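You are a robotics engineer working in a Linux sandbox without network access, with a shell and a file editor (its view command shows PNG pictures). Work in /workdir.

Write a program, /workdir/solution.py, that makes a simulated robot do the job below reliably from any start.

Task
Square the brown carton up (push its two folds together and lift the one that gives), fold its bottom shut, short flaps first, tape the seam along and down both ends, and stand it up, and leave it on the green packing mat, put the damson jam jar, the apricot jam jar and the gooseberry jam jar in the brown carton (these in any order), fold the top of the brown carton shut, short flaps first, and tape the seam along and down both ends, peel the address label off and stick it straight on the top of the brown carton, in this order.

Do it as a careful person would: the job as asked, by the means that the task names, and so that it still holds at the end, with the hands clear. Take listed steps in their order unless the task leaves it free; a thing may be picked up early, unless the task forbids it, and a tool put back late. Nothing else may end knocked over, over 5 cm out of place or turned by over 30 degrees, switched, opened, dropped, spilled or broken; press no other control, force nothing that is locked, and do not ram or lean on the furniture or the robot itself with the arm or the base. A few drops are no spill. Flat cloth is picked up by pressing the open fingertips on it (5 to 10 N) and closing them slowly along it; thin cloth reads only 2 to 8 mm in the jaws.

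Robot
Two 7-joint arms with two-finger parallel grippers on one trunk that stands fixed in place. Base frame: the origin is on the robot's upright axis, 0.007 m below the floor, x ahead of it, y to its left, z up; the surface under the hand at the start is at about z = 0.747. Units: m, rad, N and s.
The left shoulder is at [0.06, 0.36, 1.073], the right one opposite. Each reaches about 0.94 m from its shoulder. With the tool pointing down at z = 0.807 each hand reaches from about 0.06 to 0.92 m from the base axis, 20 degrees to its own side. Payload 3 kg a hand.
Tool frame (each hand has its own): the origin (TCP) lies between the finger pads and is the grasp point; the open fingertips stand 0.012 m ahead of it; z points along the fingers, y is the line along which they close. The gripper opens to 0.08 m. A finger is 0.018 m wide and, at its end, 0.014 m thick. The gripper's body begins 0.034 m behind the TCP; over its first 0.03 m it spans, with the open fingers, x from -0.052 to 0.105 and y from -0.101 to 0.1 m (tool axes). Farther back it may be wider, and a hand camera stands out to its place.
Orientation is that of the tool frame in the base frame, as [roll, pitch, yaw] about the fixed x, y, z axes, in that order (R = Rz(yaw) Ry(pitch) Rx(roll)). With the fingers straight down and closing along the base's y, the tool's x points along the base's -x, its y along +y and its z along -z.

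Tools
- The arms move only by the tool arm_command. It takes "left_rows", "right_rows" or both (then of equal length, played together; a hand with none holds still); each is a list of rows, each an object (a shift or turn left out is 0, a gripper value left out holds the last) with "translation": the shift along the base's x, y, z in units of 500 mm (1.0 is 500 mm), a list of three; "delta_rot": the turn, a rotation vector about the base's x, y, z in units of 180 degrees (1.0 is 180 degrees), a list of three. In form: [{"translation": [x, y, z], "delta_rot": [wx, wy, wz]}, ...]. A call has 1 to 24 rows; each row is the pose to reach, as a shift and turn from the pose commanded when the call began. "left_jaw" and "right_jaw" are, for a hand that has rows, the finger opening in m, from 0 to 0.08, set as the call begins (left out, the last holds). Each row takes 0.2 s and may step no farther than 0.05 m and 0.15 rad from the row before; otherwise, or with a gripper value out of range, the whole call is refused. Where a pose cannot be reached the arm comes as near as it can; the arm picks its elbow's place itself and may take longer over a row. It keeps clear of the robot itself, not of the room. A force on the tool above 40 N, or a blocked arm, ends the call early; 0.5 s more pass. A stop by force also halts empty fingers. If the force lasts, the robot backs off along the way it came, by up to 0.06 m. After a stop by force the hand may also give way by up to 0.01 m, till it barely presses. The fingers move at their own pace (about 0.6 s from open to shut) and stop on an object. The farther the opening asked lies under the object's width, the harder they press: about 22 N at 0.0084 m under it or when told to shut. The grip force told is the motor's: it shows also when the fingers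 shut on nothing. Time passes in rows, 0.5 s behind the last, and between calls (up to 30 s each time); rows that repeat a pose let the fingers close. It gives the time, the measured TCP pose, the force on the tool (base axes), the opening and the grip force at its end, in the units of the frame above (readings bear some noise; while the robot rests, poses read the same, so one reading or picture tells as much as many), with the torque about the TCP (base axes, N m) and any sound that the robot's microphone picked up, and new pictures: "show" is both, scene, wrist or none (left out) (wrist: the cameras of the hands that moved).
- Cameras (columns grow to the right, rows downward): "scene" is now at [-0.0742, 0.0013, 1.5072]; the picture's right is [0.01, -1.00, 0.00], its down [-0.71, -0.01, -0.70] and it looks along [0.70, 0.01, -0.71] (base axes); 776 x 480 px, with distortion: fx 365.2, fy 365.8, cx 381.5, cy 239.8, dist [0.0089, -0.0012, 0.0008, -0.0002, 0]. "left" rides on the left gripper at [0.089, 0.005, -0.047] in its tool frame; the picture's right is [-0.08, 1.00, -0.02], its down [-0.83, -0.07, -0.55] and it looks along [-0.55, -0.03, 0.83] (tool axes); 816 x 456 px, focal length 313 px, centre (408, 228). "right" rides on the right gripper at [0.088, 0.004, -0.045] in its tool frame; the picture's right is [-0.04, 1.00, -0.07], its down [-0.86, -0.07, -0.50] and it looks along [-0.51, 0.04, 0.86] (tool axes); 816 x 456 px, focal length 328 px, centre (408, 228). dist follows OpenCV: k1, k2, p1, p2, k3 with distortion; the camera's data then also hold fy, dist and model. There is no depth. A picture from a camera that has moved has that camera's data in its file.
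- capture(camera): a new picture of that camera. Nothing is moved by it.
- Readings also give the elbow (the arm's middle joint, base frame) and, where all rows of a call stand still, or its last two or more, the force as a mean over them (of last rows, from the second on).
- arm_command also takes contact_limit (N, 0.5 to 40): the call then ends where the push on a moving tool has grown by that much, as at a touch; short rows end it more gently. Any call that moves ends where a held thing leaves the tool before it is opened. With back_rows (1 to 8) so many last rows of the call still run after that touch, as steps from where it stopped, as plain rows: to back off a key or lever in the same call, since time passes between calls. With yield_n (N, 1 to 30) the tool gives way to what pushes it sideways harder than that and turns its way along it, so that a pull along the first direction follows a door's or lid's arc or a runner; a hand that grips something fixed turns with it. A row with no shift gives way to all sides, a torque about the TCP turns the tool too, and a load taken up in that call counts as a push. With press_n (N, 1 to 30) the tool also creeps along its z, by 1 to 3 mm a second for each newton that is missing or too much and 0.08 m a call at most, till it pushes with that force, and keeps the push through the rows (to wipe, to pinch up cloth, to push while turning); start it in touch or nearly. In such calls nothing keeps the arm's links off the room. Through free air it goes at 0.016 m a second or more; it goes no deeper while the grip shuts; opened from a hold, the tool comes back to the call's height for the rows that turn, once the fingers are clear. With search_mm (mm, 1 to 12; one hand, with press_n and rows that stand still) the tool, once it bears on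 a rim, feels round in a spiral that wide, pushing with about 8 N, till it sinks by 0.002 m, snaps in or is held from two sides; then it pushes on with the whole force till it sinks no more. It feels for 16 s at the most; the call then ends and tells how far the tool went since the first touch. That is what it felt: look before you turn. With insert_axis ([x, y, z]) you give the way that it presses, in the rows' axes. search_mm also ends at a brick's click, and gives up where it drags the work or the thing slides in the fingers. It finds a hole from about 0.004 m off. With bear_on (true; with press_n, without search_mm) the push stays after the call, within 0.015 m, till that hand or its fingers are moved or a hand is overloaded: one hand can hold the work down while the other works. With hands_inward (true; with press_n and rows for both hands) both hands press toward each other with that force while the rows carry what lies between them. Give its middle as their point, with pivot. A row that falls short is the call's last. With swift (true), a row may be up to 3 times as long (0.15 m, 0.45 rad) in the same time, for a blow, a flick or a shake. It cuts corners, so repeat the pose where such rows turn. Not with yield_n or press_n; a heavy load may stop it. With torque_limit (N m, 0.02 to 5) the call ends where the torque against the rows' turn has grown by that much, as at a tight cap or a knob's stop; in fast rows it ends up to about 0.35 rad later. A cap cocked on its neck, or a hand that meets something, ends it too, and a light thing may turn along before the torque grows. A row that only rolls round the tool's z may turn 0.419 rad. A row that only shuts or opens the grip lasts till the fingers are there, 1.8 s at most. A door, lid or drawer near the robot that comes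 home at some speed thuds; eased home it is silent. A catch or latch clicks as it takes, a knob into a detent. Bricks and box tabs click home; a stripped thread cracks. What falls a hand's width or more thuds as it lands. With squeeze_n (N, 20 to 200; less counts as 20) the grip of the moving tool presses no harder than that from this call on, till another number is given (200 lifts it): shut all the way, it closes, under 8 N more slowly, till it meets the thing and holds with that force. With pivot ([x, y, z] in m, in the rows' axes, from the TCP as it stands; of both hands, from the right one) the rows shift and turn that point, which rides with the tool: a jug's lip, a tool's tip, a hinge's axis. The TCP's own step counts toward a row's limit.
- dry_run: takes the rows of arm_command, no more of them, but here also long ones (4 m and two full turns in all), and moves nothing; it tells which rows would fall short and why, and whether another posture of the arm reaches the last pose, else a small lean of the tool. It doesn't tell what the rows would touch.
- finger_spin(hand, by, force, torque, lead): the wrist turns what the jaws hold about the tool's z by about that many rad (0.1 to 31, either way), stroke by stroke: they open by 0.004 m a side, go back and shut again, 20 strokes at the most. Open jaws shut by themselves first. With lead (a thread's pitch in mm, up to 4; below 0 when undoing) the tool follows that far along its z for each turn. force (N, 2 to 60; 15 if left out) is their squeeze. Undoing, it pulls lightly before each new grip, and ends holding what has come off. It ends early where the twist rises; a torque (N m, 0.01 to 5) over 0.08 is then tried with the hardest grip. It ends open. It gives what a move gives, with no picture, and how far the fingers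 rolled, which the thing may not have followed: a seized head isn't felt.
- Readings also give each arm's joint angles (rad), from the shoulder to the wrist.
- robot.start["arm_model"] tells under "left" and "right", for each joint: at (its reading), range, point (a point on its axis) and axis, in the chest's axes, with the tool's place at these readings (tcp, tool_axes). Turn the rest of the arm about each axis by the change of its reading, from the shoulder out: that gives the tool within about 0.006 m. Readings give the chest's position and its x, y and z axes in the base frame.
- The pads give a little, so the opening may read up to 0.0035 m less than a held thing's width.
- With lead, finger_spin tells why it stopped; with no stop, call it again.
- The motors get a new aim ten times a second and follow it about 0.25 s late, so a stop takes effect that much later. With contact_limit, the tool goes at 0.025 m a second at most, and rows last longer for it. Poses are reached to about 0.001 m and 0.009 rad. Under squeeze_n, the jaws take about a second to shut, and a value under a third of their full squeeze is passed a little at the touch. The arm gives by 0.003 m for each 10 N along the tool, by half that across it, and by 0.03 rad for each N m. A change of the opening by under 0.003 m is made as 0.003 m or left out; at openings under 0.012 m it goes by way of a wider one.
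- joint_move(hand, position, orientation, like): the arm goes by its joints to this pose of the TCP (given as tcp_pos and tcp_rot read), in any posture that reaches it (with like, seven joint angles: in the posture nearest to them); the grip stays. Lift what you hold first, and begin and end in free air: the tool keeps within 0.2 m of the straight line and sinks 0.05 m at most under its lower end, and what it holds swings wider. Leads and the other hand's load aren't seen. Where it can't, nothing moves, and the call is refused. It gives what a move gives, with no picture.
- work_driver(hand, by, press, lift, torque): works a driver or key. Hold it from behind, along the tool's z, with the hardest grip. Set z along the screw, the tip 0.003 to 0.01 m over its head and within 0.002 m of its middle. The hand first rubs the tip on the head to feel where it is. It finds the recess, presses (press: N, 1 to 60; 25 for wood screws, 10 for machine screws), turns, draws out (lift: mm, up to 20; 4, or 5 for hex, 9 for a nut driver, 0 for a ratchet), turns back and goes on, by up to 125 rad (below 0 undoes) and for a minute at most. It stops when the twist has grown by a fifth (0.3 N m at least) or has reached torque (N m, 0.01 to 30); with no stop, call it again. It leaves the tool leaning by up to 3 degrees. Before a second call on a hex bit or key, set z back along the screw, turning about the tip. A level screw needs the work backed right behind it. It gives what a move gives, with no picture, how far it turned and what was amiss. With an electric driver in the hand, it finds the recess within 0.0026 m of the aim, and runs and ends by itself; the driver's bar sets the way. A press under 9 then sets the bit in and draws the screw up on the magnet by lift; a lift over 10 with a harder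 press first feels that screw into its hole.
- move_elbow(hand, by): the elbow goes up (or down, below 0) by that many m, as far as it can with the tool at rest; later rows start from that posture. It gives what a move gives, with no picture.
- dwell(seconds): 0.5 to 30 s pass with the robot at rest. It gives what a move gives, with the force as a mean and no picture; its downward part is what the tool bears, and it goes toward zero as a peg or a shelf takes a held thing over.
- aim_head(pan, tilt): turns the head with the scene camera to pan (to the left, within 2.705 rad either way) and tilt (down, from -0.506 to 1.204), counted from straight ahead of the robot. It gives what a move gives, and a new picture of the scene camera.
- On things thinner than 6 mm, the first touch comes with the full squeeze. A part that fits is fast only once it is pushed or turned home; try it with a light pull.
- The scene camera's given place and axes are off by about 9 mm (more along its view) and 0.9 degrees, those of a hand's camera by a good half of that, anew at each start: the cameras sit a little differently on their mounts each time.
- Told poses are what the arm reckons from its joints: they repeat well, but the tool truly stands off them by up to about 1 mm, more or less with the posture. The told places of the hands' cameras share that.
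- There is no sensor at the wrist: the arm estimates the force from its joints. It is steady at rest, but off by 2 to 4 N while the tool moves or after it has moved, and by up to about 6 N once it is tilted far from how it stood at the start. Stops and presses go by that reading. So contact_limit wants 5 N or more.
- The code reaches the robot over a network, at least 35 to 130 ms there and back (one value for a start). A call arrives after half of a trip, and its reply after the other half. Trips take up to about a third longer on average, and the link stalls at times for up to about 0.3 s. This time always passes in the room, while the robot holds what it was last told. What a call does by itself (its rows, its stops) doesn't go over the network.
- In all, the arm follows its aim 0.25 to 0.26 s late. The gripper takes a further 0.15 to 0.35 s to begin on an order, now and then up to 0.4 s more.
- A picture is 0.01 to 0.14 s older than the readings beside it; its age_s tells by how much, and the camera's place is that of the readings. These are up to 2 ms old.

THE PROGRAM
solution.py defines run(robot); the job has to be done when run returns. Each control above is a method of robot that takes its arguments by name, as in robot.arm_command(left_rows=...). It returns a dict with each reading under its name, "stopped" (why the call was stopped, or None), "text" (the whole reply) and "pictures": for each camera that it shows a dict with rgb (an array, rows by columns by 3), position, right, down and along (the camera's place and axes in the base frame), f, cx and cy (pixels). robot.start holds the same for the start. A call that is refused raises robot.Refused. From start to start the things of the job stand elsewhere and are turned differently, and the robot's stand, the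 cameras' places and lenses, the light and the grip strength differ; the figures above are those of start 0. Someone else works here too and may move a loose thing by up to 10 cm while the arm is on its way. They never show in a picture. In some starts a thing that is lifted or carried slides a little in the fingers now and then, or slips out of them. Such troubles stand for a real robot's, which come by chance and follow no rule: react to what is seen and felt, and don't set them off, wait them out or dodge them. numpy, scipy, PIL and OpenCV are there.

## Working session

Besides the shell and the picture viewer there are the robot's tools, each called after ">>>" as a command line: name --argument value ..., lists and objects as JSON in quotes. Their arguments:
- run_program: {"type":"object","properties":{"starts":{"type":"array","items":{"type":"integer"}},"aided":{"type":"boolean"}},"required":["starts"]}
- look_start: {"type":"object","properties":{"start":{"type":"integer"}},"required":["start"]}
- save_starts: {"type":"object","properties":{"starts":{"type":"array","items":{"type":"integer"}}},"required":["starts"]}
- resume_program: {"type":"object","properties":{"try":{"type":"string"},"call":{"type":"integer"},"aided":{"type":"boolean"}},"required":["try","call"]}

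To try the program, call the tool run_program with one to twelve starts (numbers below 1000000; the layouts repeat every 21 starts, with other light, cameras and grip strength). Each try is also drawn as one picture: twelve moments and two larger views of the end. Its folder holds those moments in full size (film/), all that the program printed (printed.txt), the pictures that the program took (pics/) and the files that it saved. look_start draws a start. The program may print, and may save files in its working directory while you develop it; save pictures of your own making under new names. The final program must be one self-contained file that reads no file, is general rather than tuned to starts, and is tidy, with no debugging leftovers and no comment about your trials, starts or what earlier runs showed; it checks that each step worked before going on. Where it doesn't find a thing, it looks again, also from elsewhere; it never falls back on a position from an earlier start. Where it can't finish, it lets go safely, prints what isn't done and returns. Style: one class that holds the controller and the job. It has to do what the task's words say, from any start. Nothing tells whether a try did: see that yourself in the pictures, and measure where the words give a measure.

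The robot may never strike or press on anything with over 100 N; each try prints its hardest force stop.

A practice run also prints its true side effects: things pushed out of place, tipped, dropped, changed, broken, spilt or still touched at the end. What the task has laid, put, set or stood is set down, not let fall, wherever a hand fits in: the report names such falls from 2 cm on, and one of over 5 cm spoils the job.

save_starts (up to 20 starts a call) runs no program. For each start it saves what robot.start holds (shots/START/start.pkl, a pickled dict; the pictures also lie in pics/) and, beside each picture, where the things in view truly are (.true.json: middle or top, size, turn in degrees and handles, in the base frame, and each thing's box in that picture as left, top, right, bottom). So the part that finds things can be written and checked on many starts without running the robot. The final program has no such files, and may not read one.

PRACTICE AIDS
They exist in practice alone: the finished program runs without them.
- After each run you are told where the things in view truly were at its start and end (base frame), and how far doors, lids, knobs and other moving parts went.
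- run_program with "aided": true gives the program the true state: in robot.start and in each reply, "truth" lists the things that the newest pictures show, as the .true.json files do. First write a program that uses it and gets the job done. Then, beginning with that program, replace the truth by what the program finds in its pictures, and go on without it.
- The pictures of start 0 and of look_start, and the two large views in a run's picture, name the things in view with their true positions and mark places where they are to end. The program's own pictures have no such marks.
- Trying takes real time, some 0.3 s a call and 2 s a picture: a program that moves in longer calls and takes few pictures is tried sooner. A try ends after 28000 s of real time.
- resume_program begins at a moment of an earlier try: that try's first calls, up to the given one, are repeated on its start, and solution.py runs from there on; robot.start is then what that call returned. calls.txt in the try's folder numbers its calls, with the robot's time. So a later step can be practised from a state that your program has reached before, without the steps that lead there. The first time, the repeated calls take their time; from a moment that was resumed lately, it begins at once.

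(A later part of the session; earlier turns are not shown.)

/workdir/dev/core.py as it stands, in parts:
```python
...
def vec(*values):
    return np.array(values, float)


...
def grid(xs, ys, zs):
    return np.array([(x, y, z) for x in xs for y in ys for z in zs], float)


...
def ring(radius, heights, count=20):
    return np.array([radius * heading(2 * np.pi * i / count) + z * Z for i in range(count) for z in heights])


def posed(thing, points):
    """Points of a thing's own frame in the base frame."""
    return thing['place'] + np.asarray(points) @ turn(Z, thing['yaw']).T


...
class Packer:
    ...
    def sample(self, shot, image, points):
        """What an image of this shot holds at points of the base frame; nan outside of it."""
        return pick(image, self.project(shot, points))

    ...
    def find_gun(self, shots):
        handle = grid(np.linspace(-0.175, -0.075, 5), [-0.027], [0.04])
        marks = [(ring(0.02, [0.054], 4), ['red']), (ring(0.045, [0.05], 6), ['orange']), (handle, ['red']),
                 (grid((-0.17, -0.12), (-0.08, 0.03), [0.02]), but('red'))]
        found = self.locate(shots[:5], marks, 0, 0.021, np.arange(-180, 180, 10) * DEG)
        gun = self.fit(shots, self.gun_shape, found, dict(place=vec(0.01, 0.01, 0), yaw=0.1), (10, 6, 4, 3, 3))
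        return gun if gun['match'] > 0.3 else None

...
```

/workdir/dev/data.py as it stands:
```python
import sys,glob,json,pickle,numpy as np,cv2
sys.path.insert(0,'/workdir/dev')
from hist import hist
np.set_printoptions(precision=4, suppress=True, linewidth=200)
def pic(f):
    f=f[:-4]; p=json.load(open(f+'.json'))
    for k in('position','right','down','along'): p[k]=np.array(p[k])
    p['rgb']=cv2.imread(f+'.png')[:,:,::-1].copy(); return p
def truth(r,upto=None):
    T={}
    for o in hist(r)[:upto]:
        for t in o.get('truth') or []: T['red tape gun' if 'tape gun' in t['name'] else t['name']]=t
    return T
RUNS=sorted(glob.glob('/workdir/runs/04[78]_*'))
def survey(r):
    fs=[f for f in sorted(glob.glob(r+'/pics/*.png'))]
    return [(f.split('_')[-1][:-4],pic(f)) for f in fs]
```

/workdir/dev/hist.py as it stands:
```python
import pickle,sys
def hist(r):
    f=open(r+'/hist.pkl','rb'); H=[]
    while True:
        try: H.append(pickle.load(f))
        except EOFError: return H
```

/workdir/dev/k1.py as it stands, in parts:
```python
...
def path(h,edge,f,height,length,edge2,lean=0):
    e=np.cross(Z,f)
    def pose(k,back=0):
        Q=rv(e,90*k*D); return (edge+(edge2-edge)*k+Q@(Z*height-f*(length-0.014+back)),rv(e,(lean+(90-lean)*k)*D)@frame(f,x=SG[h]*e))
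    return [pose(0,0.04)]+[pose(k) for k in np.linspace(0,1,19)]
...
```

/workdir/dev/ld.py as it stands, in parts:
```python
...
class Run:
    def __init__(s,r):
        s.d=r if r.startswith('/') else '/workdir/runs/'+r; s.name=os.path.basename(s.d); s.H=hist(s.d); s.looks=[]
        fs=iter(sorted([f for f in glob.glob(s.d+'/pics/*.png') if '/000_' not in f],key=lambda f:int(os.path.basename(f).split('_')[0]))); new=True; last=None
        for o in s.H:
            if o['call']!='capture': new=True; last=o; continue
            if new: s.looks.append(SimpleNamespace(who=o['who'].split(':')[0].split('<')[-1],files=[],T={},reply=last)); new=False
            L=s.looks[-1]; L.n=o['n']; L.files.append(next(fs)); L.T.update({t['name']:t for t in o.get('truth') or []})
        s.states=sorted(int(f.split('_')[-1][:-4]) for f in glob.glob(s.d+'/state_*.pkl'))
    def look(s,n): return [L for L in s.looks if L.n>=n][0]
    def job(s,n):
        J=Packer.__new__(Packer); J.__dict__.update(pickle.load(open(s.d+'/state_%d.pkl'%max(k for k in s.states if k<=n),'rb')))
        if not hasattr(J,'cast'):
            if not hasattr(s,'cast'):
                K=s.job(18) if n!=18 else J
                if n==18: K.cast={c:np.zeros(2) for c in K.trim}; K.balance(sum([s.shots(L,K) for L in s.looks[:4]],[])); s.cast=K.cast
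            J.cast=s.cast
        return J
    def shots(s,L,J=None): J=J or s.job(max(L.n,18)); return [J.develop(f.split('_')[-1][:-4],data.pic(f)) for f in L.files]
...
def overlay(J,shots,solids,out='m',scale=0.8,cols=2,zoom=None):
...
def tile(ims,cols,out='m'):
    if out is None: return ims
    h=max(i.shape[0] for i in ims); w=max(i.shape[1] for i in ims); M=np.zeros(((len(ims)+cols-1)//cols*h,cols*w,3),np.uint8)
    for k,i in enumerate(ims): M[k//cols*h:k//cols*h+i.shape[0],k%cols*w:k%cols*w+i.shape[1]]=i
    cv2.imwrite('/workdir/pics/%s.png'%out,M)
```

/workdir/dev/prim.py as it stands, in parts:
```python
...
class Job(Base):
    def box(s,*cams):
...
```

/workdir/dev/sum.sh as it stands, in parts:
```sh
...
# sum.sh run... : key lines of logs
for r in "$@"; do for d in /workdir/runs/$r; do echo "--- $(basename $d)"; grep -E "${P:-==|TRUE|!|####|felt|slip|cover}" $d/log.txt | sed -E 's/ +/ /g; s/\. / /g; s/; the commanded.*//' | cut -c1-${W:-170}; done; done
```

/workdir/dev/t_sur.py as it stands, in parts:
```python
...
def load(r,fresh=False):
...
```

>>> resume_program --try "050_start0" --call 254 --aided true

```text
start 0: the program ran to its end; ended at 645 s after 144 calls; force stops 0; side effects: none; picture: runs/051_start0/film.png
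truly, at the start (base frame, m): brown carton middle [0.743, -0.018, 0.749], turned -99.0 degrees; green packing mat top [0.713, -0.044, 0.747], turned -95.0 degrees; damson jam jar middle [0.518, -0.104, 0.779], turned 65.0 degrees; brown carton inside top [0.701, -0.011, 0.82], turned -99.0 degrees; apricot jam jar middle [0.553, -0.331, 0.779], turned 151.0 degrees; gooseberry jam jar middle [0.771, -0.297, 0.779], turned -94.0 degrees; address label middle [0.778, 0.288, 0.822], turned -85.0 degrees; brown carton right bottom flap middle [0.636, -0.173, 0.751], turned to -0.0 degrees (shut 90.0, open 0.0); brown carton back bottom flap middle [0.637, -0.142, 0.757], turned to 0.0 degrees (shut 90.0, open 0.0); brown carton right wall middle [0.715, -0.186, 0.751], turned to 2.0 degrees (shut 90.0, open 0.0); brown carton back wall middle [0.72, -0.156, 0.757], turned to 178.0 degrees (shut 90.0, open 0.0); brown carton left bottom flap middle [0.669, 0.025, 0.755], turned to 0.0 degrees (shut 90.0, open 0.0); label feeder middle [0.818, 0.292, 0.784], turned -85.0 degrees; brown carton front bottom flap middle [0.66, -0.004, 0.749], turned to 0.0 degrees (shut 90.0, open 0.0); brown carton left wall middle [0.748, 0.012, 0.755], turned to 2.0 degrees (shut 90.0, open 0.0); brown carton back top flap middle [0.803, -0.17, 0.757], turned to 0.0 degrees (shut 90.0, open 0.0)
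truly, at the end (base frame, m): brown carton middle [0.671, 0.013, 0.797], turned -3.0 degrees; green packing mat top [0.713, -0.044, 0.747], turned -95.0 degrees; damson jam jar middle [0.611, -0.037, 0.786], turned 95.0 degrees; apricot jam jar middle [0.589, -0.656, 0.779], turned 151.0 degrees; gooseberry jam jar middle [0.669, -0.662, 0.779], turned -94.0 degrees; address label middle [0.778, 0.288, 0.822], turned -85.0 degrees; brown carton front top flap middle [0.673, 0.043, 0.863], turned to -60.3 degrees (shut 90.0, open 0.0); brown carton left top flap middle [0.536, -0.053, 0.858], turned to -61.2 degrees (shut 90.0, open 0.0); brown carton right top flap middle [0.771, -0.065, 0.877], turned to -0.2 degrees (shut 90.0, open 0.0); label feeder middle [0.818, 0.292, 0.784], turned -85.0 degrees; red tape gun middle [0.777, -0.462, 0.776], turned -2.0 degrees; brown carton left wall middle [0.567, -0.054, 0.797], turned to 88.6 degrees (shut 90.0, open 0.0); brown carton front bottom flap middle [0.669, -0.023, 0.749], turned to 90.3 degrees (shut 90.0, open 0.0); brown carton right wall middle [0.77, -0.065, 0.797], turned to 88.6 degrees (shut 90.0, open 0.0); brown carton back top flap middle [0.665, -0.162, 0.863], turned to -60.3 degrees (shut 90.0, open 0.0); brown carton left bottom flap middle [0.603, -0.055, 0.752], turned to 89.9 degrees (shut 90.0, open 0.0)
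truly, parts that move: brown carton right bottom flap turns from 90 (shut) to 0 (open) degrees: -0 at the start, -0 to 149.8 on the way, 90 at the end; brown carton back bottom flap turns from 90 (shut) to 0 (open) degrees: 0 at the start, -0.4 to 90.4 on the way, 90.2 at the end; brown carton right wall turns from 90 (shut) to 0 (open) degrees: 2 at the start, 2 to 135 on the way, 88.6 at the end; brown carton back wall turns from 90 (shut) to 0 (open) degrees: 178 at the start, 45 to 178 on the way, 91.4 at the end; brown carton left bottom flap turns from 90 (shut) to 0 (open) degrees: 0 at the start, 0 to 151.2 on the way, 89.9 at the end; brown carton front bottom flap turns from 90 (shut) to 0 (open) degrees: 0 at the start, 0 to 90.4 on the way, 90.3 at the end; brown carton left wall turns from 90 (shut) to 0 (open) degrees: 2 at the start, 2 to 135 on the way, 88.6 at the end; brown carton back top flap turns from 90 (shut) to 0 (open) degrees: 0 at the start, -104.5 to 1.6 on the way, -60.3 at the end
Not done (the apricot jar cannot be pinned down): put the jars in, fold its top shut, tape its top, stick the label on
```

```bash
cd /workdir; sed -E 's/ +/ /g; s/\. / /g; s/; the commanded.*//' runs/051_start0/log.txt | grep -v "swing<" | cut -c1-190
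```

```text
257 t431 inspect<inspect:651 L[0.657 0.179 1.087] F[1 0 0] w0.0800 R[ 0.657 -0.301 1.087] F[ 1 0 -1] w0.0800 
258 t432 wait<look:201 L[0.657 0.179 1.087] F[1 0 0] w0.0800 R[ 0.657 -0.301 1.087] F[ 1 0 -1] w0.0800 
261 == inspect inverted [ 0.677 -0.061 0.866] yaw 1.9 ang 88.5 [90 90 90 90 0 1 1 0.] match 0.77
 TRUE err [-0.1 0.6 0.1] rpy [-0 -0 2.1] ang 88.6 [90 91 90 91 0 nan 2 nan]
263 t437 wait<look:201 L[0.657 0.179 1.087] F[0 0 0] w0.0800 R[ 0.822 -0.216 0.996] F[1 0 1] w0.0800 
 cover [0.22 0.01 0.01]
 cover [0.62 0.59 0.57 0.58 0.6 0.58 0.56 0.54 0.56 0.54 0.66]
 cover [0.73 0.72 0.73]
0.3333333333333333
265 #### STEP 4 stand it on the mat
268 t446 tumble<turn_over:982 L[0.618 0.064 0.957] F[0 0 1] w0.0400 R[ 0.626 -0.189 0.958] F[-2 -1 1] w0.0400 
269 t448 wait<look:201 L[0.617 0.063 0.958] F[0 0 1] w0.0400 R[ 0.626 -0.189 0.958] F[-2 -1 1] w0.0400 
273 t450 tumble<turn_over:984 L[0.618 0.033 0.888] F[-1 0 2] w0.0400 R[ 0.625 -0.159 0.888] F[-1 0 -1] w0.0400 
274 t452 tumble<turn_over:985 L[0.62 0.023 0.888] F[-4 10 4] w0.0400 R[ 0.626 -0.149 0.888] F[ 0 -11 2] w0.0400 
275 t457 tumble<turn_over:986 L[0.711 0.025 0.932] F[-2 10 1] w0.0400 R[ 0.717 -0.146 0.931] F[-2 -9 0] w0.0400 
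276 t458 tumble<turn_over:986 L[0.72 0.026 0.913] F[-2 8 2] w0.0400 R[ 0.725 -0.146 0.912] F[ -2 -10 0] w0.0400 
277 t460 tumble<turn_over:989 L[0.719 0.038 0.906] F[-1 -1 2] w0.0400 R[ 0.725 -0.158 0.905] F[-2 1 0] w0.0400 
278 t463 tumble<turn_over:990 L[0.716 0.106 1.076] F[-1 0 0] w0.0400 R[ 0.727 -0.226 1.076] F[-2 0 -1] w0.0400 
281 t475 inspect<inspect:651 L[0.668 0.179 1.087] F[0 0 1] w0.0800 R[ 0.668 -0.301 1.087] F[ 0 -1 0] w0.0800 
282 t476 wait<look:201 L[0.668 0.179 1.087] F[0 0 1] w0.0800 R[ 0.668 -0.301 1.087] F[ 0 -1 0] w0.0800 
285 == inspect on end [ 0.7 -0.06 0.851] yaw 2.3 ang 89.1 [90 90 90 90 0 0 1 1.] match 0.76
 TRUE err [0.4 1.7 0.1] rpy [ 1.4 -0.1 2.2] ang 88.6 [90 91 90 90 0 nan 1 0.]
287 t483 tip_up<turn_over:876 R[ 0.555 -0.066 0.952] F[-2 -2 4] w0.0400 
288 t484 wait<look:201 L[0.668 0.179 1.087] F[0 0 1] w0.0800 R[ 0.555 -0.066 0.952] F[-1 -2 4] w0.0400 
291 t486 tip_up<turn_over:878 R[ 0.6 -0.064 0.952] F[-3 -1 3] w0.0400 
292 t487 grip<grasp:193 R[ 0.6 -0.064 0.952] F[-3 -1 3] w0.0034 
293 t493 tip_up<turn_over:880 R[ 0.771 -0.061 0.897] F[1 1 0] w0.0034 
294 t494 grip<tip_up:193 R[ 0.771 -0.061 0.897] F[1 1 0] w0.0403 
295 t496 tip_up<turn_over:883 R[ 0.71 -0.101 0.987] F[ 1 0 -1] w0.0403 
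298 t501 inspect<inspect:651 L[0.648 0.18 1.087] F[ 0 0 -1] w0.0800 R[ 0.648 -0.301 1.087] F[1 1 0] w0.0800 
299 t502 wait<look:201 L[0.648 0.18 1.087] F[ 0 0 -1] w0.0800 R[ 0.648 -0.301 1.087] F[1 0 0] w0.0800 
302 == inspect upright [ 0.669 -0.062 0.797] yaw -1.7 ang 88.6 [90 90 90 90 1 -0 1 0.] match 0.84
 TRUE err [-0.3 0.4 0 ] rpy [ 0 0 178.5] ang 88.6 [nan nan nan 90 0 0 1 -0.]
302 #### STEP 5 put the jars in
303 t506 flare_long_flaps<act:1131 L[ 0.67 -0.014 0.96 ] F[0 0 1] w0.0800 R[ 0.667 -0.11 0.96 ] F[0 0 0] w0.0800 
304 t507 wait<look:201 L[ 0.67 -0.013 0.961] F[0 0 1] w0.0800 R[ 0.667 -0.11 0.961] F[0 0 1] w0.0800 
308 t509 flare_long_flaps<act:1133 L[ 0.67 -0.013 0.911] F[ 0 -1 2] w0.0800 R[ 0.668 -0.111 0.911] F[0 0 0] w0.0800 
309 t513 flare_long_flaps<act:1134 L[0.672 0.052 0.85 ] F[-2 2 8] w0.0800 R[ 0.666 -0.176 0.85 ] F[1 1 7] w0.0797 
310 t518 wait<flare_long_flaps:201 L[0.672 0.052 0.85 ] F[-2 2 8] w0.0800 R[ 0.666 -0.176 0.85 ] F[1 2 6] w0.0797 
311 t522 flare_long_flaps<act:1137 L[0.672 0.046 1.024] F[-1 -1 0] w0.0800 R[ 0.666 -0.17 1.025] F[ 2 0 -1] w0.0800 
314 t526 inspect<inspect:651 L[0.649 0.178 1.087] F[0 0 1] w0.0800 R[ 0.65 -0.301 1.087] F[0 1 0] w0.0800 
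315 t528 wait<look:201 L[0.649 0.178 1.087] F[0 0 1] w0.0800 R[ 0.65 -0.301 1.087] F[1 1 0] w0.0800 
318 == inspect upright [ 0.669 -0.062 0.797] yaw -1.6 ang 88.7 [ 90 90 90 90 -61 -0 -61 -0.] match 0.90
 TRUE err [-0.2 0.4 -0 ] rpy [ 0 0 178.5] ang 88.6 [ 90 90 90 90 -60 0 -60 -0.]
319 t532 hold_far_flap<flare_near_flap:1142 R[ 0.755 -0.095 0.946] F[0 1 1] w0.0601 
320 t533 wait<look:201 L[0.649 0.178 1.087] F[0 0 1] w0.0800 R[ 0.755 -0.095 0.945] F[0 1 1] w0.0601 
323 t536 hold_far_flap<flare_near_flap:1144 R[ 0.77 -0.095 0.9 ] F[2 0 1] w0.0601 
324 t538 grip<grasp:193 R[ 0.769 -0.095 0.9 ] F[2 0 1] w0.0034 
325 t541 flare_near_flap<act:1150 L[ 0.542 -0.05 0.907] F[0 0 2] w0.0800 
326 t544 flare_near_flap<act:1151 L[ 0.479 -0.049 0.846] F[ 0 -2 6] w0.0800 
327 t550 wait<flare_near_flap:201 L[ 0.479 -0.049 0.846] F[ 1 -2 5] w0.0800 R[ 0.769 -0.095 0.9 ] F[2 1 0] w0.0034 
328 t553 flare_near_flap<act:1154 L[ 0.485 -0.048 1.011] F[0 0 0] w0.0800 
329 t555 grip<flare_near_flap:193 R[ 0.77 -0.095 0.9 ] F[2 2 0] w0.0502 
330 t557 flare_near_flap<act:1156 R[ 0.69 -0.174 1.009] F[2 1 0] w0.0502 
333 t562 inspect<inspect:651 L[0.647 0.178 1.087] F[ 0 -1 0] w0.0800 R[ 0.647 -0.302 1.087] F[ 1 1 -1] w0.0800 
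334 t563 wait<look:201 L[0.647 0.178 1.087] F[ 0 -1 0] w0.0800 R[ 0.646 -0.302 1.087] F[ 1 1 -1] w0.0800 
337 == inspect upright [ 0.669 -0.059 0.797] yaw -3.2 ang 88.6 [ 89 90 90 90 -61 -0 -61 -60.] match 0.86
 TRUE err [0.2 0.2 0.1] rpy [ -0.1 0 176.9] ang 88.6 [ 90 nan nan nan -60 -61 -60 -0.]
339 t570 hover<home_in:753 R[ 0.51 -0.648 0.86 ] F[1 2 1] w0.0620 
340 t571 wait<look:201 L[0.647 0.178 1.087] F[ 0 -1 2] w0.0800 R[ 0.51 -0.649 0.861] F[1 1 0] w0.0620 
 homed damson jar [ 0.509 -0.649 0.809] 0.0 0.40 [([0.51, -0.649, 0.779], 65.0)]
343 t574 lift_jar<load_jar:757 R[ 0.509 -0.648 0.811] F[2 1 1] w0.0620 
344 t576 grip<grasp:193 R[ 0.509 -0.649 0.811] F[2 0 1] w0.0403 
345 t577 lift_jar<load_jar:759 R[ 0.509 -0.649 0.84 ] F[ 2 2 -3] w0.0403 
346 t579 lift_jar<load_jar:760 R[ 0.509 -0.649 0.91 ] F[ 1 2 -2] w0.0403 
347 t581 load_jar<act:1162 R[ 0.51 -0.649 0.99 ] F[ 3 0 -1] w0.0403 
348 t586 load_jar<act:1163 R[ 0.606 -0.062 0.987] F[ 0 0 -1] w0.0403 
349 t588 load_jar<act:1163 R[ 0.61 -0.038 0.927] F[ 1 0 -1] w0.0403 
350 t590 load_jar<act:1164 R[ 0.61 -0.038 0.827] F[0 1 0] w0.0403 
351 t592 load_jar<act:1165 R[ 0.61 -0.037 0.819] F[0 2 2] w0.0403 
352 t593 grip<load_jar:193 R[ 0.61 -0.037 0.818] F[0 1 2] w0.0512 
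353 t595 load_jar<act:1167 R[ 0.61 -0.038 0.867] F[1 2 2] w0.0512 
354 t596 load_jar<act:1168 R[ 0.61 -0.038 0.996] F[ 0 0 -2] w0.0512 
355 t597 wait<look:201 L[0.647 0.178 1.087] F[1 0 1] w0.0800 R[ 0.61 -0.037 0.997] F[ 1 1 -1] w0.0512 
360 t604 inspect<inspect:651 L[0.646 0.181 1.087] F[0 1 0] w0.0800 R[ 0.647 -0.299 1.087] F[ 1 1 -1] w0.0800 
361 t605 wait<look:201 L[0.646 0.181 1.087] F[0 1 0] w0.0800 R[ 0.647 -0.299 1.087] F[ 1 1 -1] w0.0800 
364 == inspect upright [ 0.669 -0.059 0.797] yaw -3.2 ang 88.6 [ 89 90 89 90 -61 0 -61 -61.] match 0.87
 TRUE err [0.3 0.2 0.1] rpy [ 0 -0 176.9] ang 88.6 [ nan nan 90 nan -60 -61 -60 -0.]
366 t611 hover<home_in:753 R[ 0.591 -0.655 0.86 ] F[0 1 1] w0.0620 
367 t612 wait<look:201 L[0.646 0.181 1.087] F[ 0 -1 1] w0.0800 R[ 0.591 -0.655 0.86 ] F[0 1 0] w0.0620 
370 t614 home_in<home_in:637 R[ 0.591 -0.656 0.919] F[2 0 0] w0.0620 
372 t617 hover<home_in:753 R[ 0.733 -0.4 0.86 ] F[2 2 0] w0.0620 
373 t618 wait<look:201 L[0.646 0.181 1.087] F[ 1 -1 0] w0.0800 R[ 0.732 -0.4 0.86 ] F[2 1 0] w0.0620 
376 t620 home_in<home_in:637 R[ 0.733 -0.401 0.92 ] F[0 1 0] w0.0620 
378 t624 hover<home_in:753 R[ 0.568 -0.635 0.861] F[ 1 -1 0] w0.0620 
379 t625 wait<look:201 L[0.646 0.181 1.087] F[0 0 0] w0.0800 R[ 0.568 -0.635 0.861] F[ 1 -1 0] w0.0620 
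382 t627 home_in<home_in:637 R[ 0.568 -0.635 0.92 ] F[ 1 0 -1] w0.0620 
384 t630 hover<home_in:753 R[ 0.732 -0.4 0.86 ] F[2 2 0] w0.0620 
385 t631 wait<look:201 L[0.646 0.181 1.087] F[0 0 1] w0.0800 R[ 0.732 -0.4 0.861] F[2 2 1] w0.0620 
388 t633 home_in<home_in:637 R[ 0.732 -0.4 0.92 ] F[3 1 1] w0.0620 
390 t636 hover<home_in:753 R[ 0.569 -0.634 0.86 ] F[ 1 1 -1] w0.0620 
391 t638 wait<look:201 L[0.646 0.181 1.087] F[ 0 -1 1] w0.0800 R[ 0.569 -0.634 0.86 ] F[ 1 1 -1] w0.0620 
394 t640 home_in<home_in:637 R[ 0.568 -0.634 0.919] F[1 0 0] w0.0620 
#### FAILED ~~~~~~^^^^
 File "solution.py", line 1161, in load_jar
 self.lift_jar(kind, JAR)
 ~~~~~~~~~~~~~^^^^^^^^^^^
 File "solution.py", line 756, in lift_jar
 jar = self.jars[kind] = self.home_in('right', LIDS[kind] + ' jar', find, self.jars[kind], hover)
 ~~~~~~~~~~~~^^^^^^^^^^^^^^^^^^^^^^^^^^^^^^^^^^^^^^^^^^^^^^^^^^^^^^^^^^^^
 File "solution.py", line 1379, in home_in
 o=Packer.home_in(s,hand,name,*a)
 File "solution.py", line 641, in home_in
 raise RuntimeError(f'the {name} cannot be pinned down')
RuntimeError: the apricot jar cannot be pinned down

395 t640 grip<let_go:193 L[0.646 0.181 1.087] F[-1 -1 2] w0.0800 
396 t642 let_go<custom:269 L[0.646 0.187 1.106] F[0 0 1] w0.0800 
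397 t643 grip<let_go:193 R[ 0.568 -0.634 0.92 ] F[0 2 0] w0.0760 
398 t645 let_go<custom:269 R[ 0.569 -0.634 1.027] F[ 1 0 -1] w0.0760 
398 #### END t645 cpu 14
```

```bash
cd /workdir/dev && python - <<'E'
from ld import *
R=Run('051_start0'); print([(L.n,L.who,len(L.files)) for L in R.looks])
ims=[]
for n in (264,369,342):
    L=R.look(n); J=R.job(n); sh=R.shots(L,J); print(L.files)
    ims+=overlay(J,sh,[vec(0.589,-0.656,0.81)+ring(0.0215,[0])],out=None,scale=0.85)
tile(ims[:4],2)
E
```

```text
[(261, 'inspect', 3), (264, 'tape_cover', 1), (272, 'check_unmoved', 3), (285, 'inspect', 3), (290, 'check_unmoved', 2), (302, 'inspect', 3), (307, 'check_unmoved', 3), (318, 'inspect', 3), (322, 'check_unmoved', 2), (337, 'inspect', 3), (342, 'home_in', 2), (357, 'jar_is_in', 2), (364, 'inspect', 3), (369, 'home_in', 2), (375, 'home_in', 2), (381, 'home_in', 2), (387, 'home_in', 2), (393, 'home_in', 2)]
['/workdir/runs/051_start0/pics/301_right.png']
['/workdir/runs/051_start0/pics/406_right.png', '/workdir/runs/051_start0/pics/410_right.png']
['/workdir/runs/051_start0/pics/379_right.png', '/workdir/runs/051_start0/pics/383_right.png']
```

View /workdir/pics/m.png

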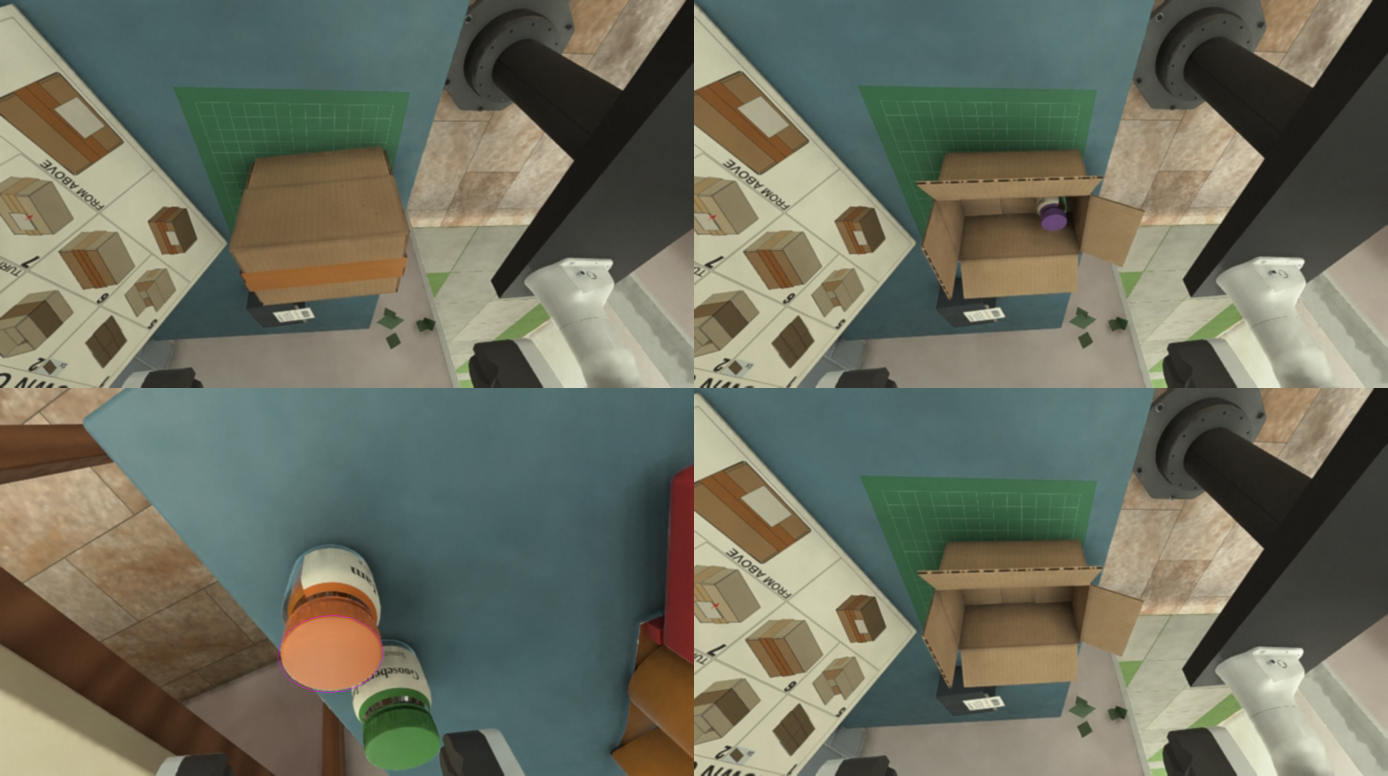

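```bash
cd /workdir/dev && ls ../runs/051_start0/pics/*.png | xargs -n1 basename | head -8 | tr '\n' ' '; python - <<'E'
s=open('ld.py').read()
s=s.replace("fs=iter(sorted([f for f in glob.glob(s.d+'/pics/*.png') if '/000_' not in f],key=lambda f:int(os.path.basename(f).split('_')[0])))","fs=iter(sorted([f for f in glob.glob(s.d+'/pics/*.png') if '/000_' not in f],key=lambda f:int(os.path.basename(f).split('_')[0]))[-sum(o['call']=='capture' for o in s.H):])")
open('ld.py','w').write(s)
E
python - <<'E'
from ld import *
R=Run('051_start0')
ims=[]
for n in (264,369,342):
    L=R.look(n); J=R.job(n); sh=R.shots(L,J); print(L.files)
    ims+=overlay(J,sh,[vec(0.589,-0.656,0.81)+ring(0.0215,[0])],out=None,scale=0.85)
    if n==369:
        for s in sh: print(np.median(J.sample(s,s.hue,vec(0.589,-0.656,0.81)+ring(0.012,[0])),0),np.median(J.sample(s,s.rgb,vec(0.589,-0.656,0.81)+ring(0.012,[0])),0))
tile(ims[:4],2)
E
```

```text
294_right.png 299_scene.png 300_left.png 301_right.png 304_right.png 310_scene.png 311_left.png 312_right.png ['/workdir/runs/051_start0/pics/304_right.png']
['/workdir/runs/051_start0/pics/410_right.png', '/workdir/runs/051_start0/pics/411_scene.png']
[0.433 0.348] [206.344 135.452  89.41 ]
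[0.383 0.318] [195.028 126.178  88.963]
['/workdir/runs/051_start0/pics/383_right.png', '/workdir/runs/051_start0/pics/384_scene.png']xargs: basename: terminated by signal 13
```

View /workdir/pics/m.png

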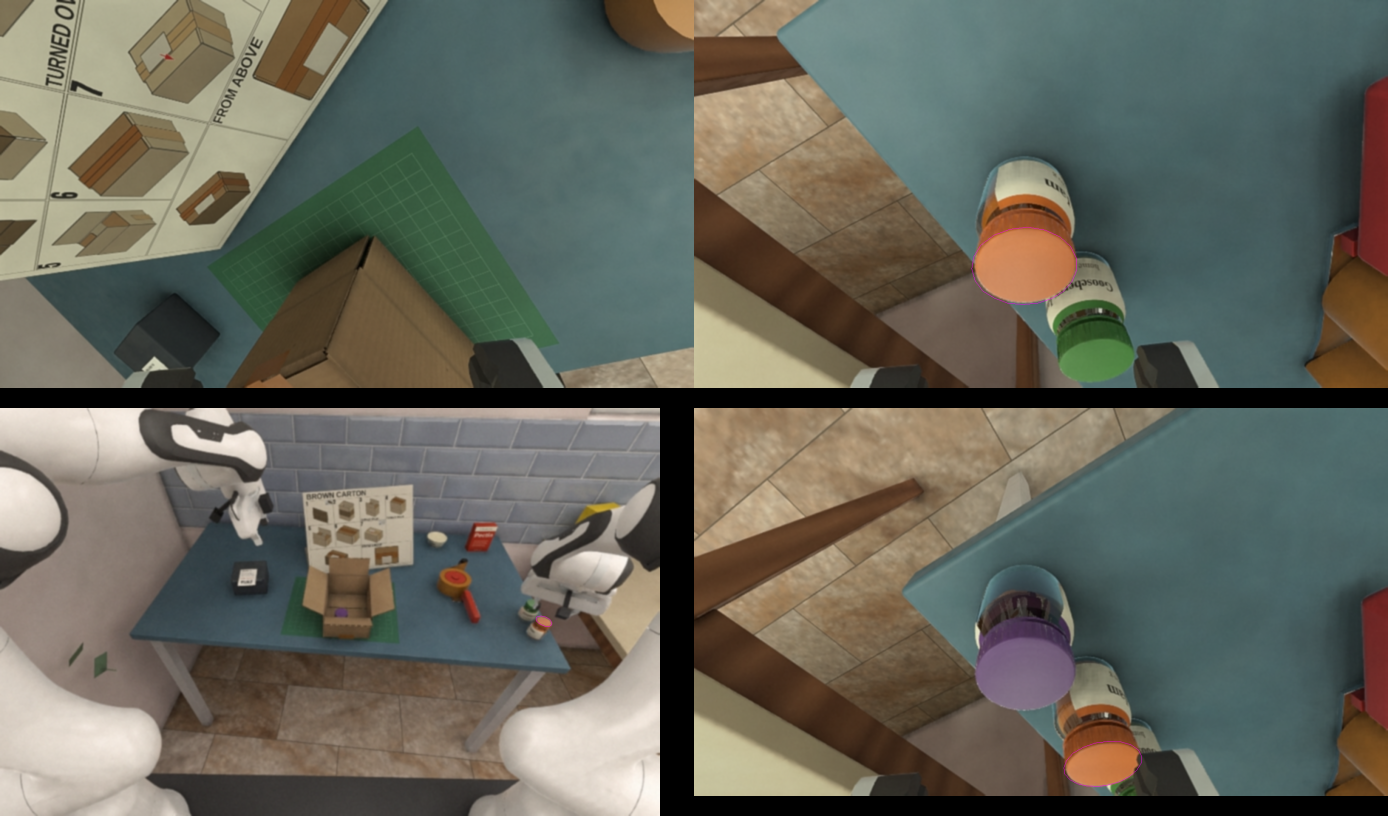

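```bash
cd /workdir && grep -n "def tape" -A32 dev/prim.py | cut -c1-220; for r in 034 041; do echo "-- $r"; cat runs/${r}_start0/log.txt | grep -E "rip|snap" -B1 | cut -c1-220 | head -14; done; cd dev; python - <<'E'
from ld import *
R=Run('050_start0'); ims=[]
for n in (192,221):
    L=R.look(n); J=R.job(n); sh=R.shots(L,J)
    ims+=overlay(J,sh,[],out=None,scale=0.85)
R=Run('051_start0'); L=R.look(302); J=R.job(302); sh=R.shots(L,J)
ims[1]=overlay(J,sh[:1],[],out=None,scale=2.5,zoom=(J.box['place'],250,150))[0]
tile(ims,2)
E
```

```text
246:    def tape(s,c,f,top):
247-        d=-f; e=np.cross(Z,f); T=V(c[0],c[1],top); s.GP=V(-0.177,0.034,0)
248-        g=lambda x,h,phi: s.ghand(T+d*x+h*Z,s.gframe(d,phi))
249-        def roll(tag,*pts,step=0.004):
250-            o=s.via(right=[g(*p) for p in pts],step=step,turn=0.06); s.rep('right',tag); return o
251-        s.jm('left',*s.lhold(c,d,top,0.072,0.1,42,28)); s.move(left=s.lhold(c,d,top,0.072,0.045,42,28),left_jaw=0.07,step=0.01)
252-        s.move(left=s.lhold(c,d,top,0.072,-0.007,42,28),left_jaw=0.044,step=0.006); s.rep('left','hold'); s.box()
253-        s.via(right=[s.ghand(V(0.85,-0.28,1.0),s.gframe(d,30)),g(-0.135,0.05,85),g(-0.135,-0.06,85)],step=0.02,turn=0.08); s.rep('right','behind')
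254-        roll('on',(-0.106,-0.06,85)); roll('far',(-0.106,-0.005,85),(-0.103,0.004,83),(-0.1,0.008,80)); roll('top',(0.01,0.009,79)); s.box()
255-        s.via(left=[s.lhold(c,d,top,0.08,0.04,42,28),s.lhold(c+0.1*e,d,top,0.06,0.05,30,70),s.lhold(c+0.055*e,d,top,-0.04,0.03,25,90)],left_jaw=0.08,step=0.02)
256-        s.move(left=s.lhold(c+0.05*e,d,top,-0.04,-0.008,25,90),step=0.006); s.rep('left','anchor')
257-        roll('top',(0.1035,0.009,65)); roll('turn',(0.1035,0.016,65),(0.11,0.016,30),(0.124,0.012,30),(0.124,-0.012,30),step=0.008)
258-        roll('on',(0.113,-0.012,30)); roll('near',(0.113,-0.06,30)); roll('cut',(0.2,-0.05,30),step=0.01)
259-        s.by('left',0.1*Z+0.05*e); s.by('right',0.15*Z-0.1*e); s.GP=V(-0.186,0.034,0)
260-    def lpose(s,p,f,t): return tip(p,frame(f*np.cos(t*D)-Z*np.sin(t*D),x=np.cross(Z,f)),(0,0,0.012))
-- 034
  ! 2 heard: rip
--
3 0.114 -0.016 30 [-7.1  0.  -2.1] 0.0223 [ 0.7 -1.5 14.1]
  ! 4 heard: rip
--
8 0.114 -0.036 30 [-5.5  0.3 -1.8] 0.0223 [ 0.6 -1.6 14.3]
  ! 9 heard: rip
--
24 0.18 -0.06 65 [-1.7  1.1 -3.6] 0.0223 [ 0.2 -1.1 14.1]
  ! 25 heard: snap
-- 041
12 behind r [ 0.818 -0.078  0.966] e [-0.6 -0.1  0.1] F [0.5, 0.5, -2.6] w 0.022 21.9 q [-0.1  0.9  0.4  1.3  1.2  1.   1. ]
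  ! 13 heard: rip
13 on r [ 0.791 -0.075  0.966] e [ 1.4 -0.9  0.2] F [2.7, -0.3, -3.7] w 0.0223 22.0 q [-0.2  0.9  0.5  1.4  1.2  0.9  0.9]
  ! 14 heard: snap, rip
14 far r [ 0.768 -0.072  1.036] e [ 0.2 -0.3  0.8] F [1.0, -0.4, -1.7] w 0.0223 21.2 q [-0.2  0.7  0.5  1.6  1.3  0.9  0.9]
  ! 15 heard: rip, rip, rip
  ! 16 heard: rip
--
19 anchor l [ 0.712 -0.016  0.861] e [0.4 1.4 7.7] F [-0.4, 4.2, 14.2] w 0.0797 0.0 q [-0.2  1.2  1.   1.4 -0.6  0.8 -1. ]
  ! 20 heard: rip, rip, rip, rip
  ! 21 heard: rip
--
22 turn r [ 0.408 -0.03   0.953] e [ 0.  -0.1 -0. ] F [-1.7, -1.1, -3.2] w 0.022 21.8 q [-0.2 -0.   0.8  2.8  2.4  1.1 -0.8]
  ! 23 heard: rip
```

View /workdir/pics/m.png

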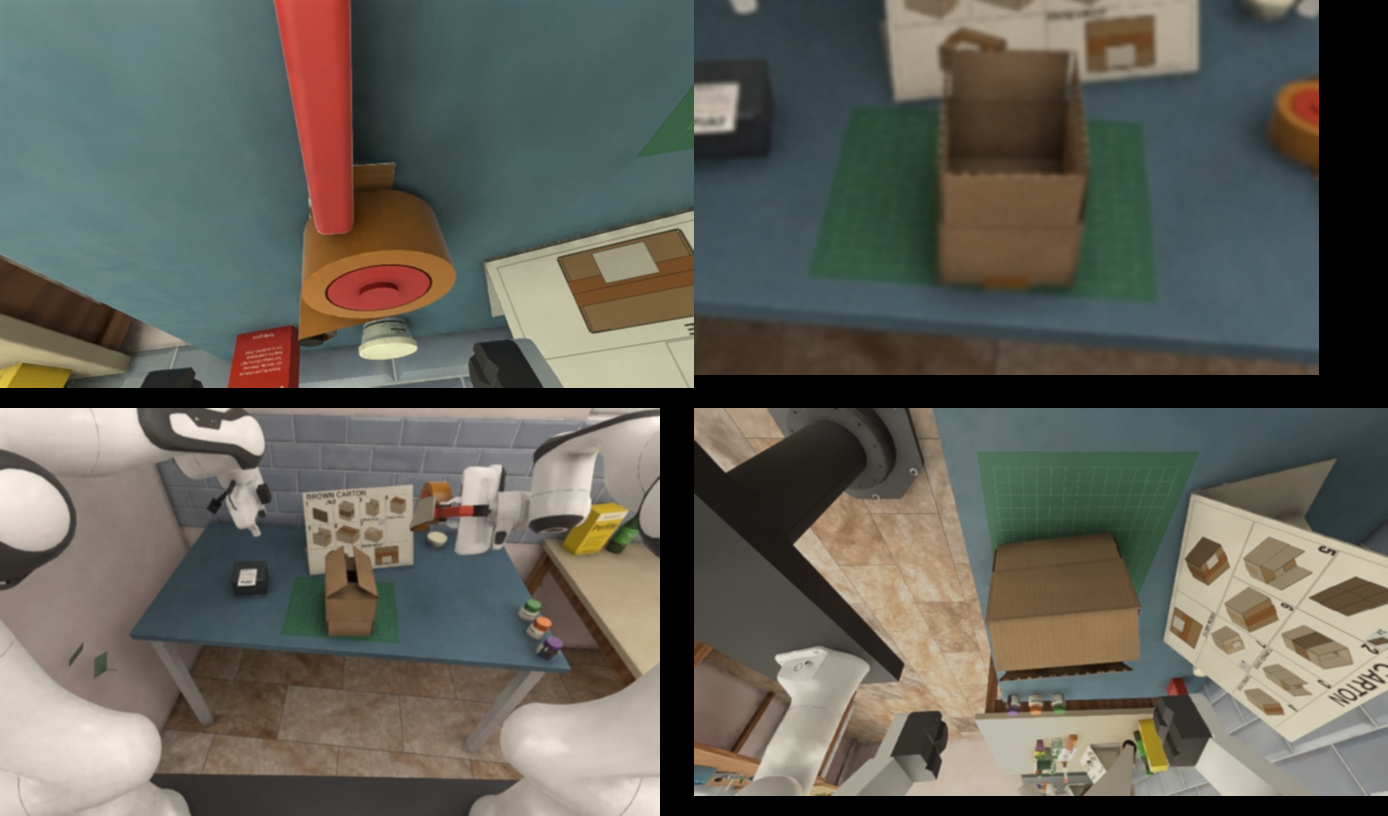

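```bash
cd /workdir && for r in 029 030 031 032 033; do echo "-- $r"; cat runs/${r}_start0/log.txt | cut -c1-120 | head -22; done; cd dev; python - <<'E'
from ld import *
from t_sur import load
ims=[]
for r in ('047_start42','047_start44','047_start47','048_start55'):
    J,sh,T=load('/workdir/runs/'+r); g=J.find_gun(sh)
    for s in sh:
        if s.camera=='right':
            P=posed(g,grid(np.arange(-0.2,0.15,0.001),np.arange(0.09,-0.1,-0.001),[0.003])).reshape(350,190,3)
            im=J.sample(s,s.rgb,P)
            if np.isfinite(im).mean()>0.9: ims.append(np.uint8(np.nan_to_num(im).clip(0,255)).transpose(1,0,2)[...,::-1].copy())
tile(ims,4)
E
```

```text
-- 029
1 -0.12 -0.055 r [ 0.799 -0.04   1.05 ] e [ 0.4 -0.1  0.3] F [-1.3, 0.4, -3.7] w 0.022 22.4 q [-0.1  0.8  0.4  1.2  1.1 
  ! 2 heard: rip
2 -0.109 -0.055 r [ 0.789 -0.04   1.05 ] e [ 1.2 -0.3  1.1] F [2.8, 0.7, -4.3] w 0.022 22.1 q [-0.1  0.8  0.5  1.3  1.1 
3 -0.109 -0.01 r [ 0.788 -0.041  1.095] e [ 0.4 -0.8  0.9] F [2.2, -2.6, -3.2] w 0.022 21.7 q [-0.1  0.7  0.5  1.3  1.1 
4 -0.106 -0.002 r [ 0.775 -0.04   1.104] e [ 0.  -0.2  0.7] F [-0.1, -0.7, -3.5] w 0.022 22.0 q [-0.1  0.7  0.5  1.4  1.
  ! 5 heard: rip
5 -0.1 0.003 r [ 0.762 -0.04   1.108] e [ 0.3  0.  -0.3] F [0.1, 0.2, -3.8] w 0.022 22.2 q [-0.1  0.6  0.5  1.4  1.2  1.
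6 -0.08 0.004 r [ 0.726 -0.04   1.108] e [ 0.1  0.2 -0.3] F [0.1, 0.5, -4.3] w 0.022 22.6 q [-0.2  0.5  0.5  1.6  1.3  1
7 -0.05 0.004 r [ 0.679 -0.04   1.107] e [-0.4 -0.4  0.5] F [-0.7, -0.5, -5.4] w 0.022 22.3 q [-0.2  0.4  0.6  1.8  1.4 
8 -0.02 0.004 r [ 0.649 -0.04   1.106] e [-0.4 -0.3 -0.1] F [-1.1, -0.5, -4.7] w 0.022 22.1 q [-0.2  0.3  0.6  2.   1.4 
  ! 9 heard: snap
9 0.01 0.004 r [ 0.619 -0.04   1.106] e [-0.1 -0.1 -0. ] F [-1.9, -1.2, -3.8] w 0.022 22.0 q [-0.3  0.2  0.6  2.1  1.5  
10  A bb=90.5 bt=-0.2 bw=92.4 fb=90.5 lb=96.2 rb=95.8 rt=-0 rw=87.6
   box [ 0.6608 -0.0383  0.8659] l [ 1. -0. -0.] a [-0. -0. -1.] res 0.002
   T  {'name': 'red tape gun', 'centre': [0.648, -0.038, 1.079], 'yaw': 5.0, 'tilt': 91, 'foot_top_z': [0.913, 1.245], '
   T  {'name': 'red tape gun', 'centre': [0.648, -0.038, 1.079], 'yaw': 5.0, 'tilt': 91, 'foot_top_z': [0.913, 1.245], '
11  l [ 0.587 -0.039  0.936] e [-0.1  0.3 -0.6] F [1.3, 0.2, 1.1] w 0.0434 0.1 q [ 1.1  0.4 -0.4  2.2  0.  -0.2  0.3]
12  A bb=90.5 bt=-0.2 bw=92.4 fb=90.5 lb=96.2 rb=95.8 rt=-0 rw=87.6
   box [ 0.6605 -0.0374  0.8659] l [ 1. -0. -0.] a [-0.  0. -1.] res 0.002
13  l [ 0.587 -0.039  0.96 ] e [-0.1  0.3 -0.1] F [0.5, 1.7, 1.9] w 0.0434 0.1 q [ 1.1  0.4 -0.4  2.2  0.  -0.2  0.2]
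14  A bb=90.5 bt=-0.2 bw=92.4 fb=90.5 lb=96.2 rb=95.8 rt=-0 rw=87.6
   box [ 0.6605 -0.0374  0.8659] l [ 1. -0. -0.] a [-0.  0. -1.] res 0.002
-- 030
1 -0.12 -0.055 85 [-0.5  1.1 -3.6] 0.022
2 -0.114 -0.055 85 [ 0.   0.4 -4.1] 0.022
3 -0.111 -0.055 85 [ 2.9  0.5 -4.3] 0.022
4 -0.108 -0.055 85 [ 2.8  0.4 -4.5] 0.0223
5 -0.104 -0.055 85 [ 2.9 -1.3 -3.8] 0.0226
  ! 6 heard: rip
6 -0.104 -0.045 85 [ 4.7 -0.7 -5. ] 0.0226
7 -0.104 -0.035 85 [ 2.6 -0.6 -5.3] 0.0226
  ! 8 heard: rip
8 -0.104 -0.025 85 [ 3.1 -1.4 -6.2] 0.0226
  ! 9 heard: rip
9 -0.104 -0.015 85 [ 3.9 -0.9 -4.4] 0.0226
10 -0.104 -0.005 85 [ 3.2  0.6 -5.2] 0.0226
11 -0.103 0.004 83 [ 2.2  0.3 -4.4] 0.0223
12 -0.1 0.008 80 [ 2.2 -0.2 -3.3] 0.0223
  ! 13 heard: rip
13 -0.09 0.008 79 [ 1.1 -0.2  4.4] 0.022
  ! 14 heard: rip
14 -0.08 0.0084 79 [0.6 1.2 4.9] 0.022
15 -0.07 0.0088 79 [-0.5 -0.3  3.5] 0.022
  ! 16 heard: rip
16 -0.06 0.0092 79 [0.1 0.7 3.2] 0.022
-- 031
2  l [0.701 0.009 0.93 ] e [ 0.3 -0.8  7.7] F [-1.8, -0.2, 14.4] w 0.0797 0.6 q [-0.3  0.9  1.   1.6 -0.4  0.8 -0.9]
3 0.03 0.009 70 [-0.7  0.4  4.3] 0.022
4 0.05 0.009 60 [ 0.5 -0.1  2. ] 0.022
5 0.07 0.009 50 [-0.8  0.9 -0.1] 0.022
6 0.09 0.009 40 [ 0.4  0.5 -0.1] 0.022
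  ! 7 heard: snap
7 0.1035 0.009 35 [-1.4 -0.9  1.7] 0.022
8 0.108 0.005 30 [-3.3 -0.8  2.9] 0.0223
9 0.11 0 30 [-8.5 -0.5  7.8] 0.0226
10 0.11 -0.01 30 [-2.6 -0.6  4.3] 0.0242
11 0.11 -0.02 30 [-3.  -0.8  3.5] 0.0254
12 0.11 -0.03 30 [-2.7 -0.7  3.5] 0.0267
13 0.11 -0.04 30 [-2.9  0.   3.5] 0.0285
14 0.11 -0.05 30 [-3.2 -1.3  6.7] 0.0295
15 0.11 -0.06 30 [-3.7 -2.2  8.5] 0.0307
16 0.11 -0.07 30 [-2.9 -0.9  8.9] 0.0325
17  A bb=90.5 bw=92.5 fb=90.5 ft=1.5 rb=95.8 rt=-0 rw=87.5
   box [ 0.6609 -0.0379  0.866 ] l [ 1.  0. -0.] a [-0.  0. -1.] res 0.001
   T  {'name': 'red tape gun', 'centre': [0.453, -0.04, 0.984], 'yaw': -6.0, 'tilt': 85, 'foot_top_z': [0.913, 1.054], '
18 0.113 -0.07 40 [-2.6 -1.7  9.9] 0.0341
  ! 19 heard: rip
19 0.116 -0.07 50 [-4.4 -1.4 12.8] 0.0366
-- 032
  jm left [ 0.06  0.48  0.34  1.59  0.41  1.14 -1.67] [ 0.06  0.48  0.34  1.59  0.42  1.14 -1.67]
2 0.01 0.009 79 [-1.4  1.   3.4] 0.022
  ! 3 heard: rip
3 0.045 0.009 79 [ 0.1 -0.3  3.9] 0.022
  ! 5 heard: rip, rip
5 0.07 0.009 65 [0.8 0.3 2. ] 0.022
  ! 7 heard: rip
7 0.1035 0.009 65 [-0.4 -1.4  2.4] 0.022
9 0.1035 0.015 65 [-0.9 -0.2 -4.5] 0.022
11 0.11 0.015 30 [-1.1 -0.9 -4.3] 0.022
14  l [0.701 0.009 0.93 ] e [ 0.3 -0.6  7.9] F [-3.6, 1.1, 14.6] w 0.0794 0.1 q [ 0.2  0.6  0.3  1.6  0.3  0.8 -1.4]
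15 0.123 0.01 30 [-1.7 -1.1 -4.2] 0.022
16 0.123 -0.004 30 [-1.2 -1.5 -4.1] 0.022
17 0.116 -0.004 30 [-3.2 -1.5 -4.1] 0.022
18 0.113 -0.004 30 [-6.1 -1.1 -3.4] 0.022
  ! 19 heard: rip
19 0.112 -0.01 30 [-9.6  0.3  0.8] 0.022
20 0.112 -0.02 30 [-17.2   1.6  11.2] 0.022
21 0.112 -0.03 30 [-1.4 -1.1 -4.1] 0.022
22 0.112 -0.04 30 [-0.1 -2.1 -4.1] 0.022
23 0.112 -0.05 30 [-2.  -0.9 -4.1] 0.022
24 0.112 -0.06 30 [-1.9 -0.1 -4.1] 0.022
-- 033
  ! 2 heard: rip
2 0.114 -0.008 30 [-7.7 -1.2 -2.1] 0.022 [ 0.2 -0.2 14.7]
5 0.114 -0.014 30 [-7.8 -0.3 -1.5] 0.022 [ 1.3 -1.1 14.4]
  ! 8 heard: rip
8 0.114 -0.02 30 [-5.6 -0.5 -3.9] 0.0223 [-0.4 -0.8 15.3]
11 0.114 -0.03 30 [-6.7  1.2 -3. ] 0.0223 [-0.8 -1.2 14.9]
  ! 14 heard: rip
14 0.114 -0.045 30 [-4.8  0.1 -2.5] 0.0223 [-1.2 -1.1 15.5]
  ! 17 heard: rip
17 0.114 -0.004 30 [-5.   0.3 -4.3] 0.0223 [-1.3 -0.9 15.2]
18 0.114 -0.007 30 [-6.4 -0.3 -2.5] 0.0223 [-0.4 -1.4 14.7]
19 0.114 -0.01 30 [-9.9 -0.2  2.8] 0.0223 [ 0.5 -1.3 14.5]
20 0.114 -0.013 30 [-11.4  -0.7   4.6] 0.022 [ 1.7 -1.3 13.2]
21 0.114 -0.016 30 [-14.2   0.3   7.5] 0.022 [ 3.1 -1.4 12.8]
22 0.114 -0.019 30 [-15.7   1.8   8.2] 0.022 [ 4.2 -0.8 12.9]
23 0.114 -0.022 30 [-17.3   1.4  10.7] 0.0223 [ 5.9 -1.8 11.9]
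24 0.114 -0.025 30 [-1.9 -0.9 -4.1] 0.022 [ 4.2 -0.3 13. ]
25 0.114 -0.028 30 [-1.3 -1.6 -3.4] 0.022 [ 3.7 -0.1 13.4]
26 0.114 -0.04 30 [-0.6 -0.1 -2.6] 0.022 [ 3.7 -0.3 13.2]
27 0.114 -0.05 30 [-1.   0.1 -3.2] 0.022 [ 3.6 -0.2 13.6]
28 0.114 -0.06 30 [-2.4  1.4 -2.6] 0.022 [ 3.6 -0.2 13.4]
29  A bb=90.4 bw=92.4 fb=90.5 ft=0.9 rb=95.8 rt=-0 rw=87.6
```

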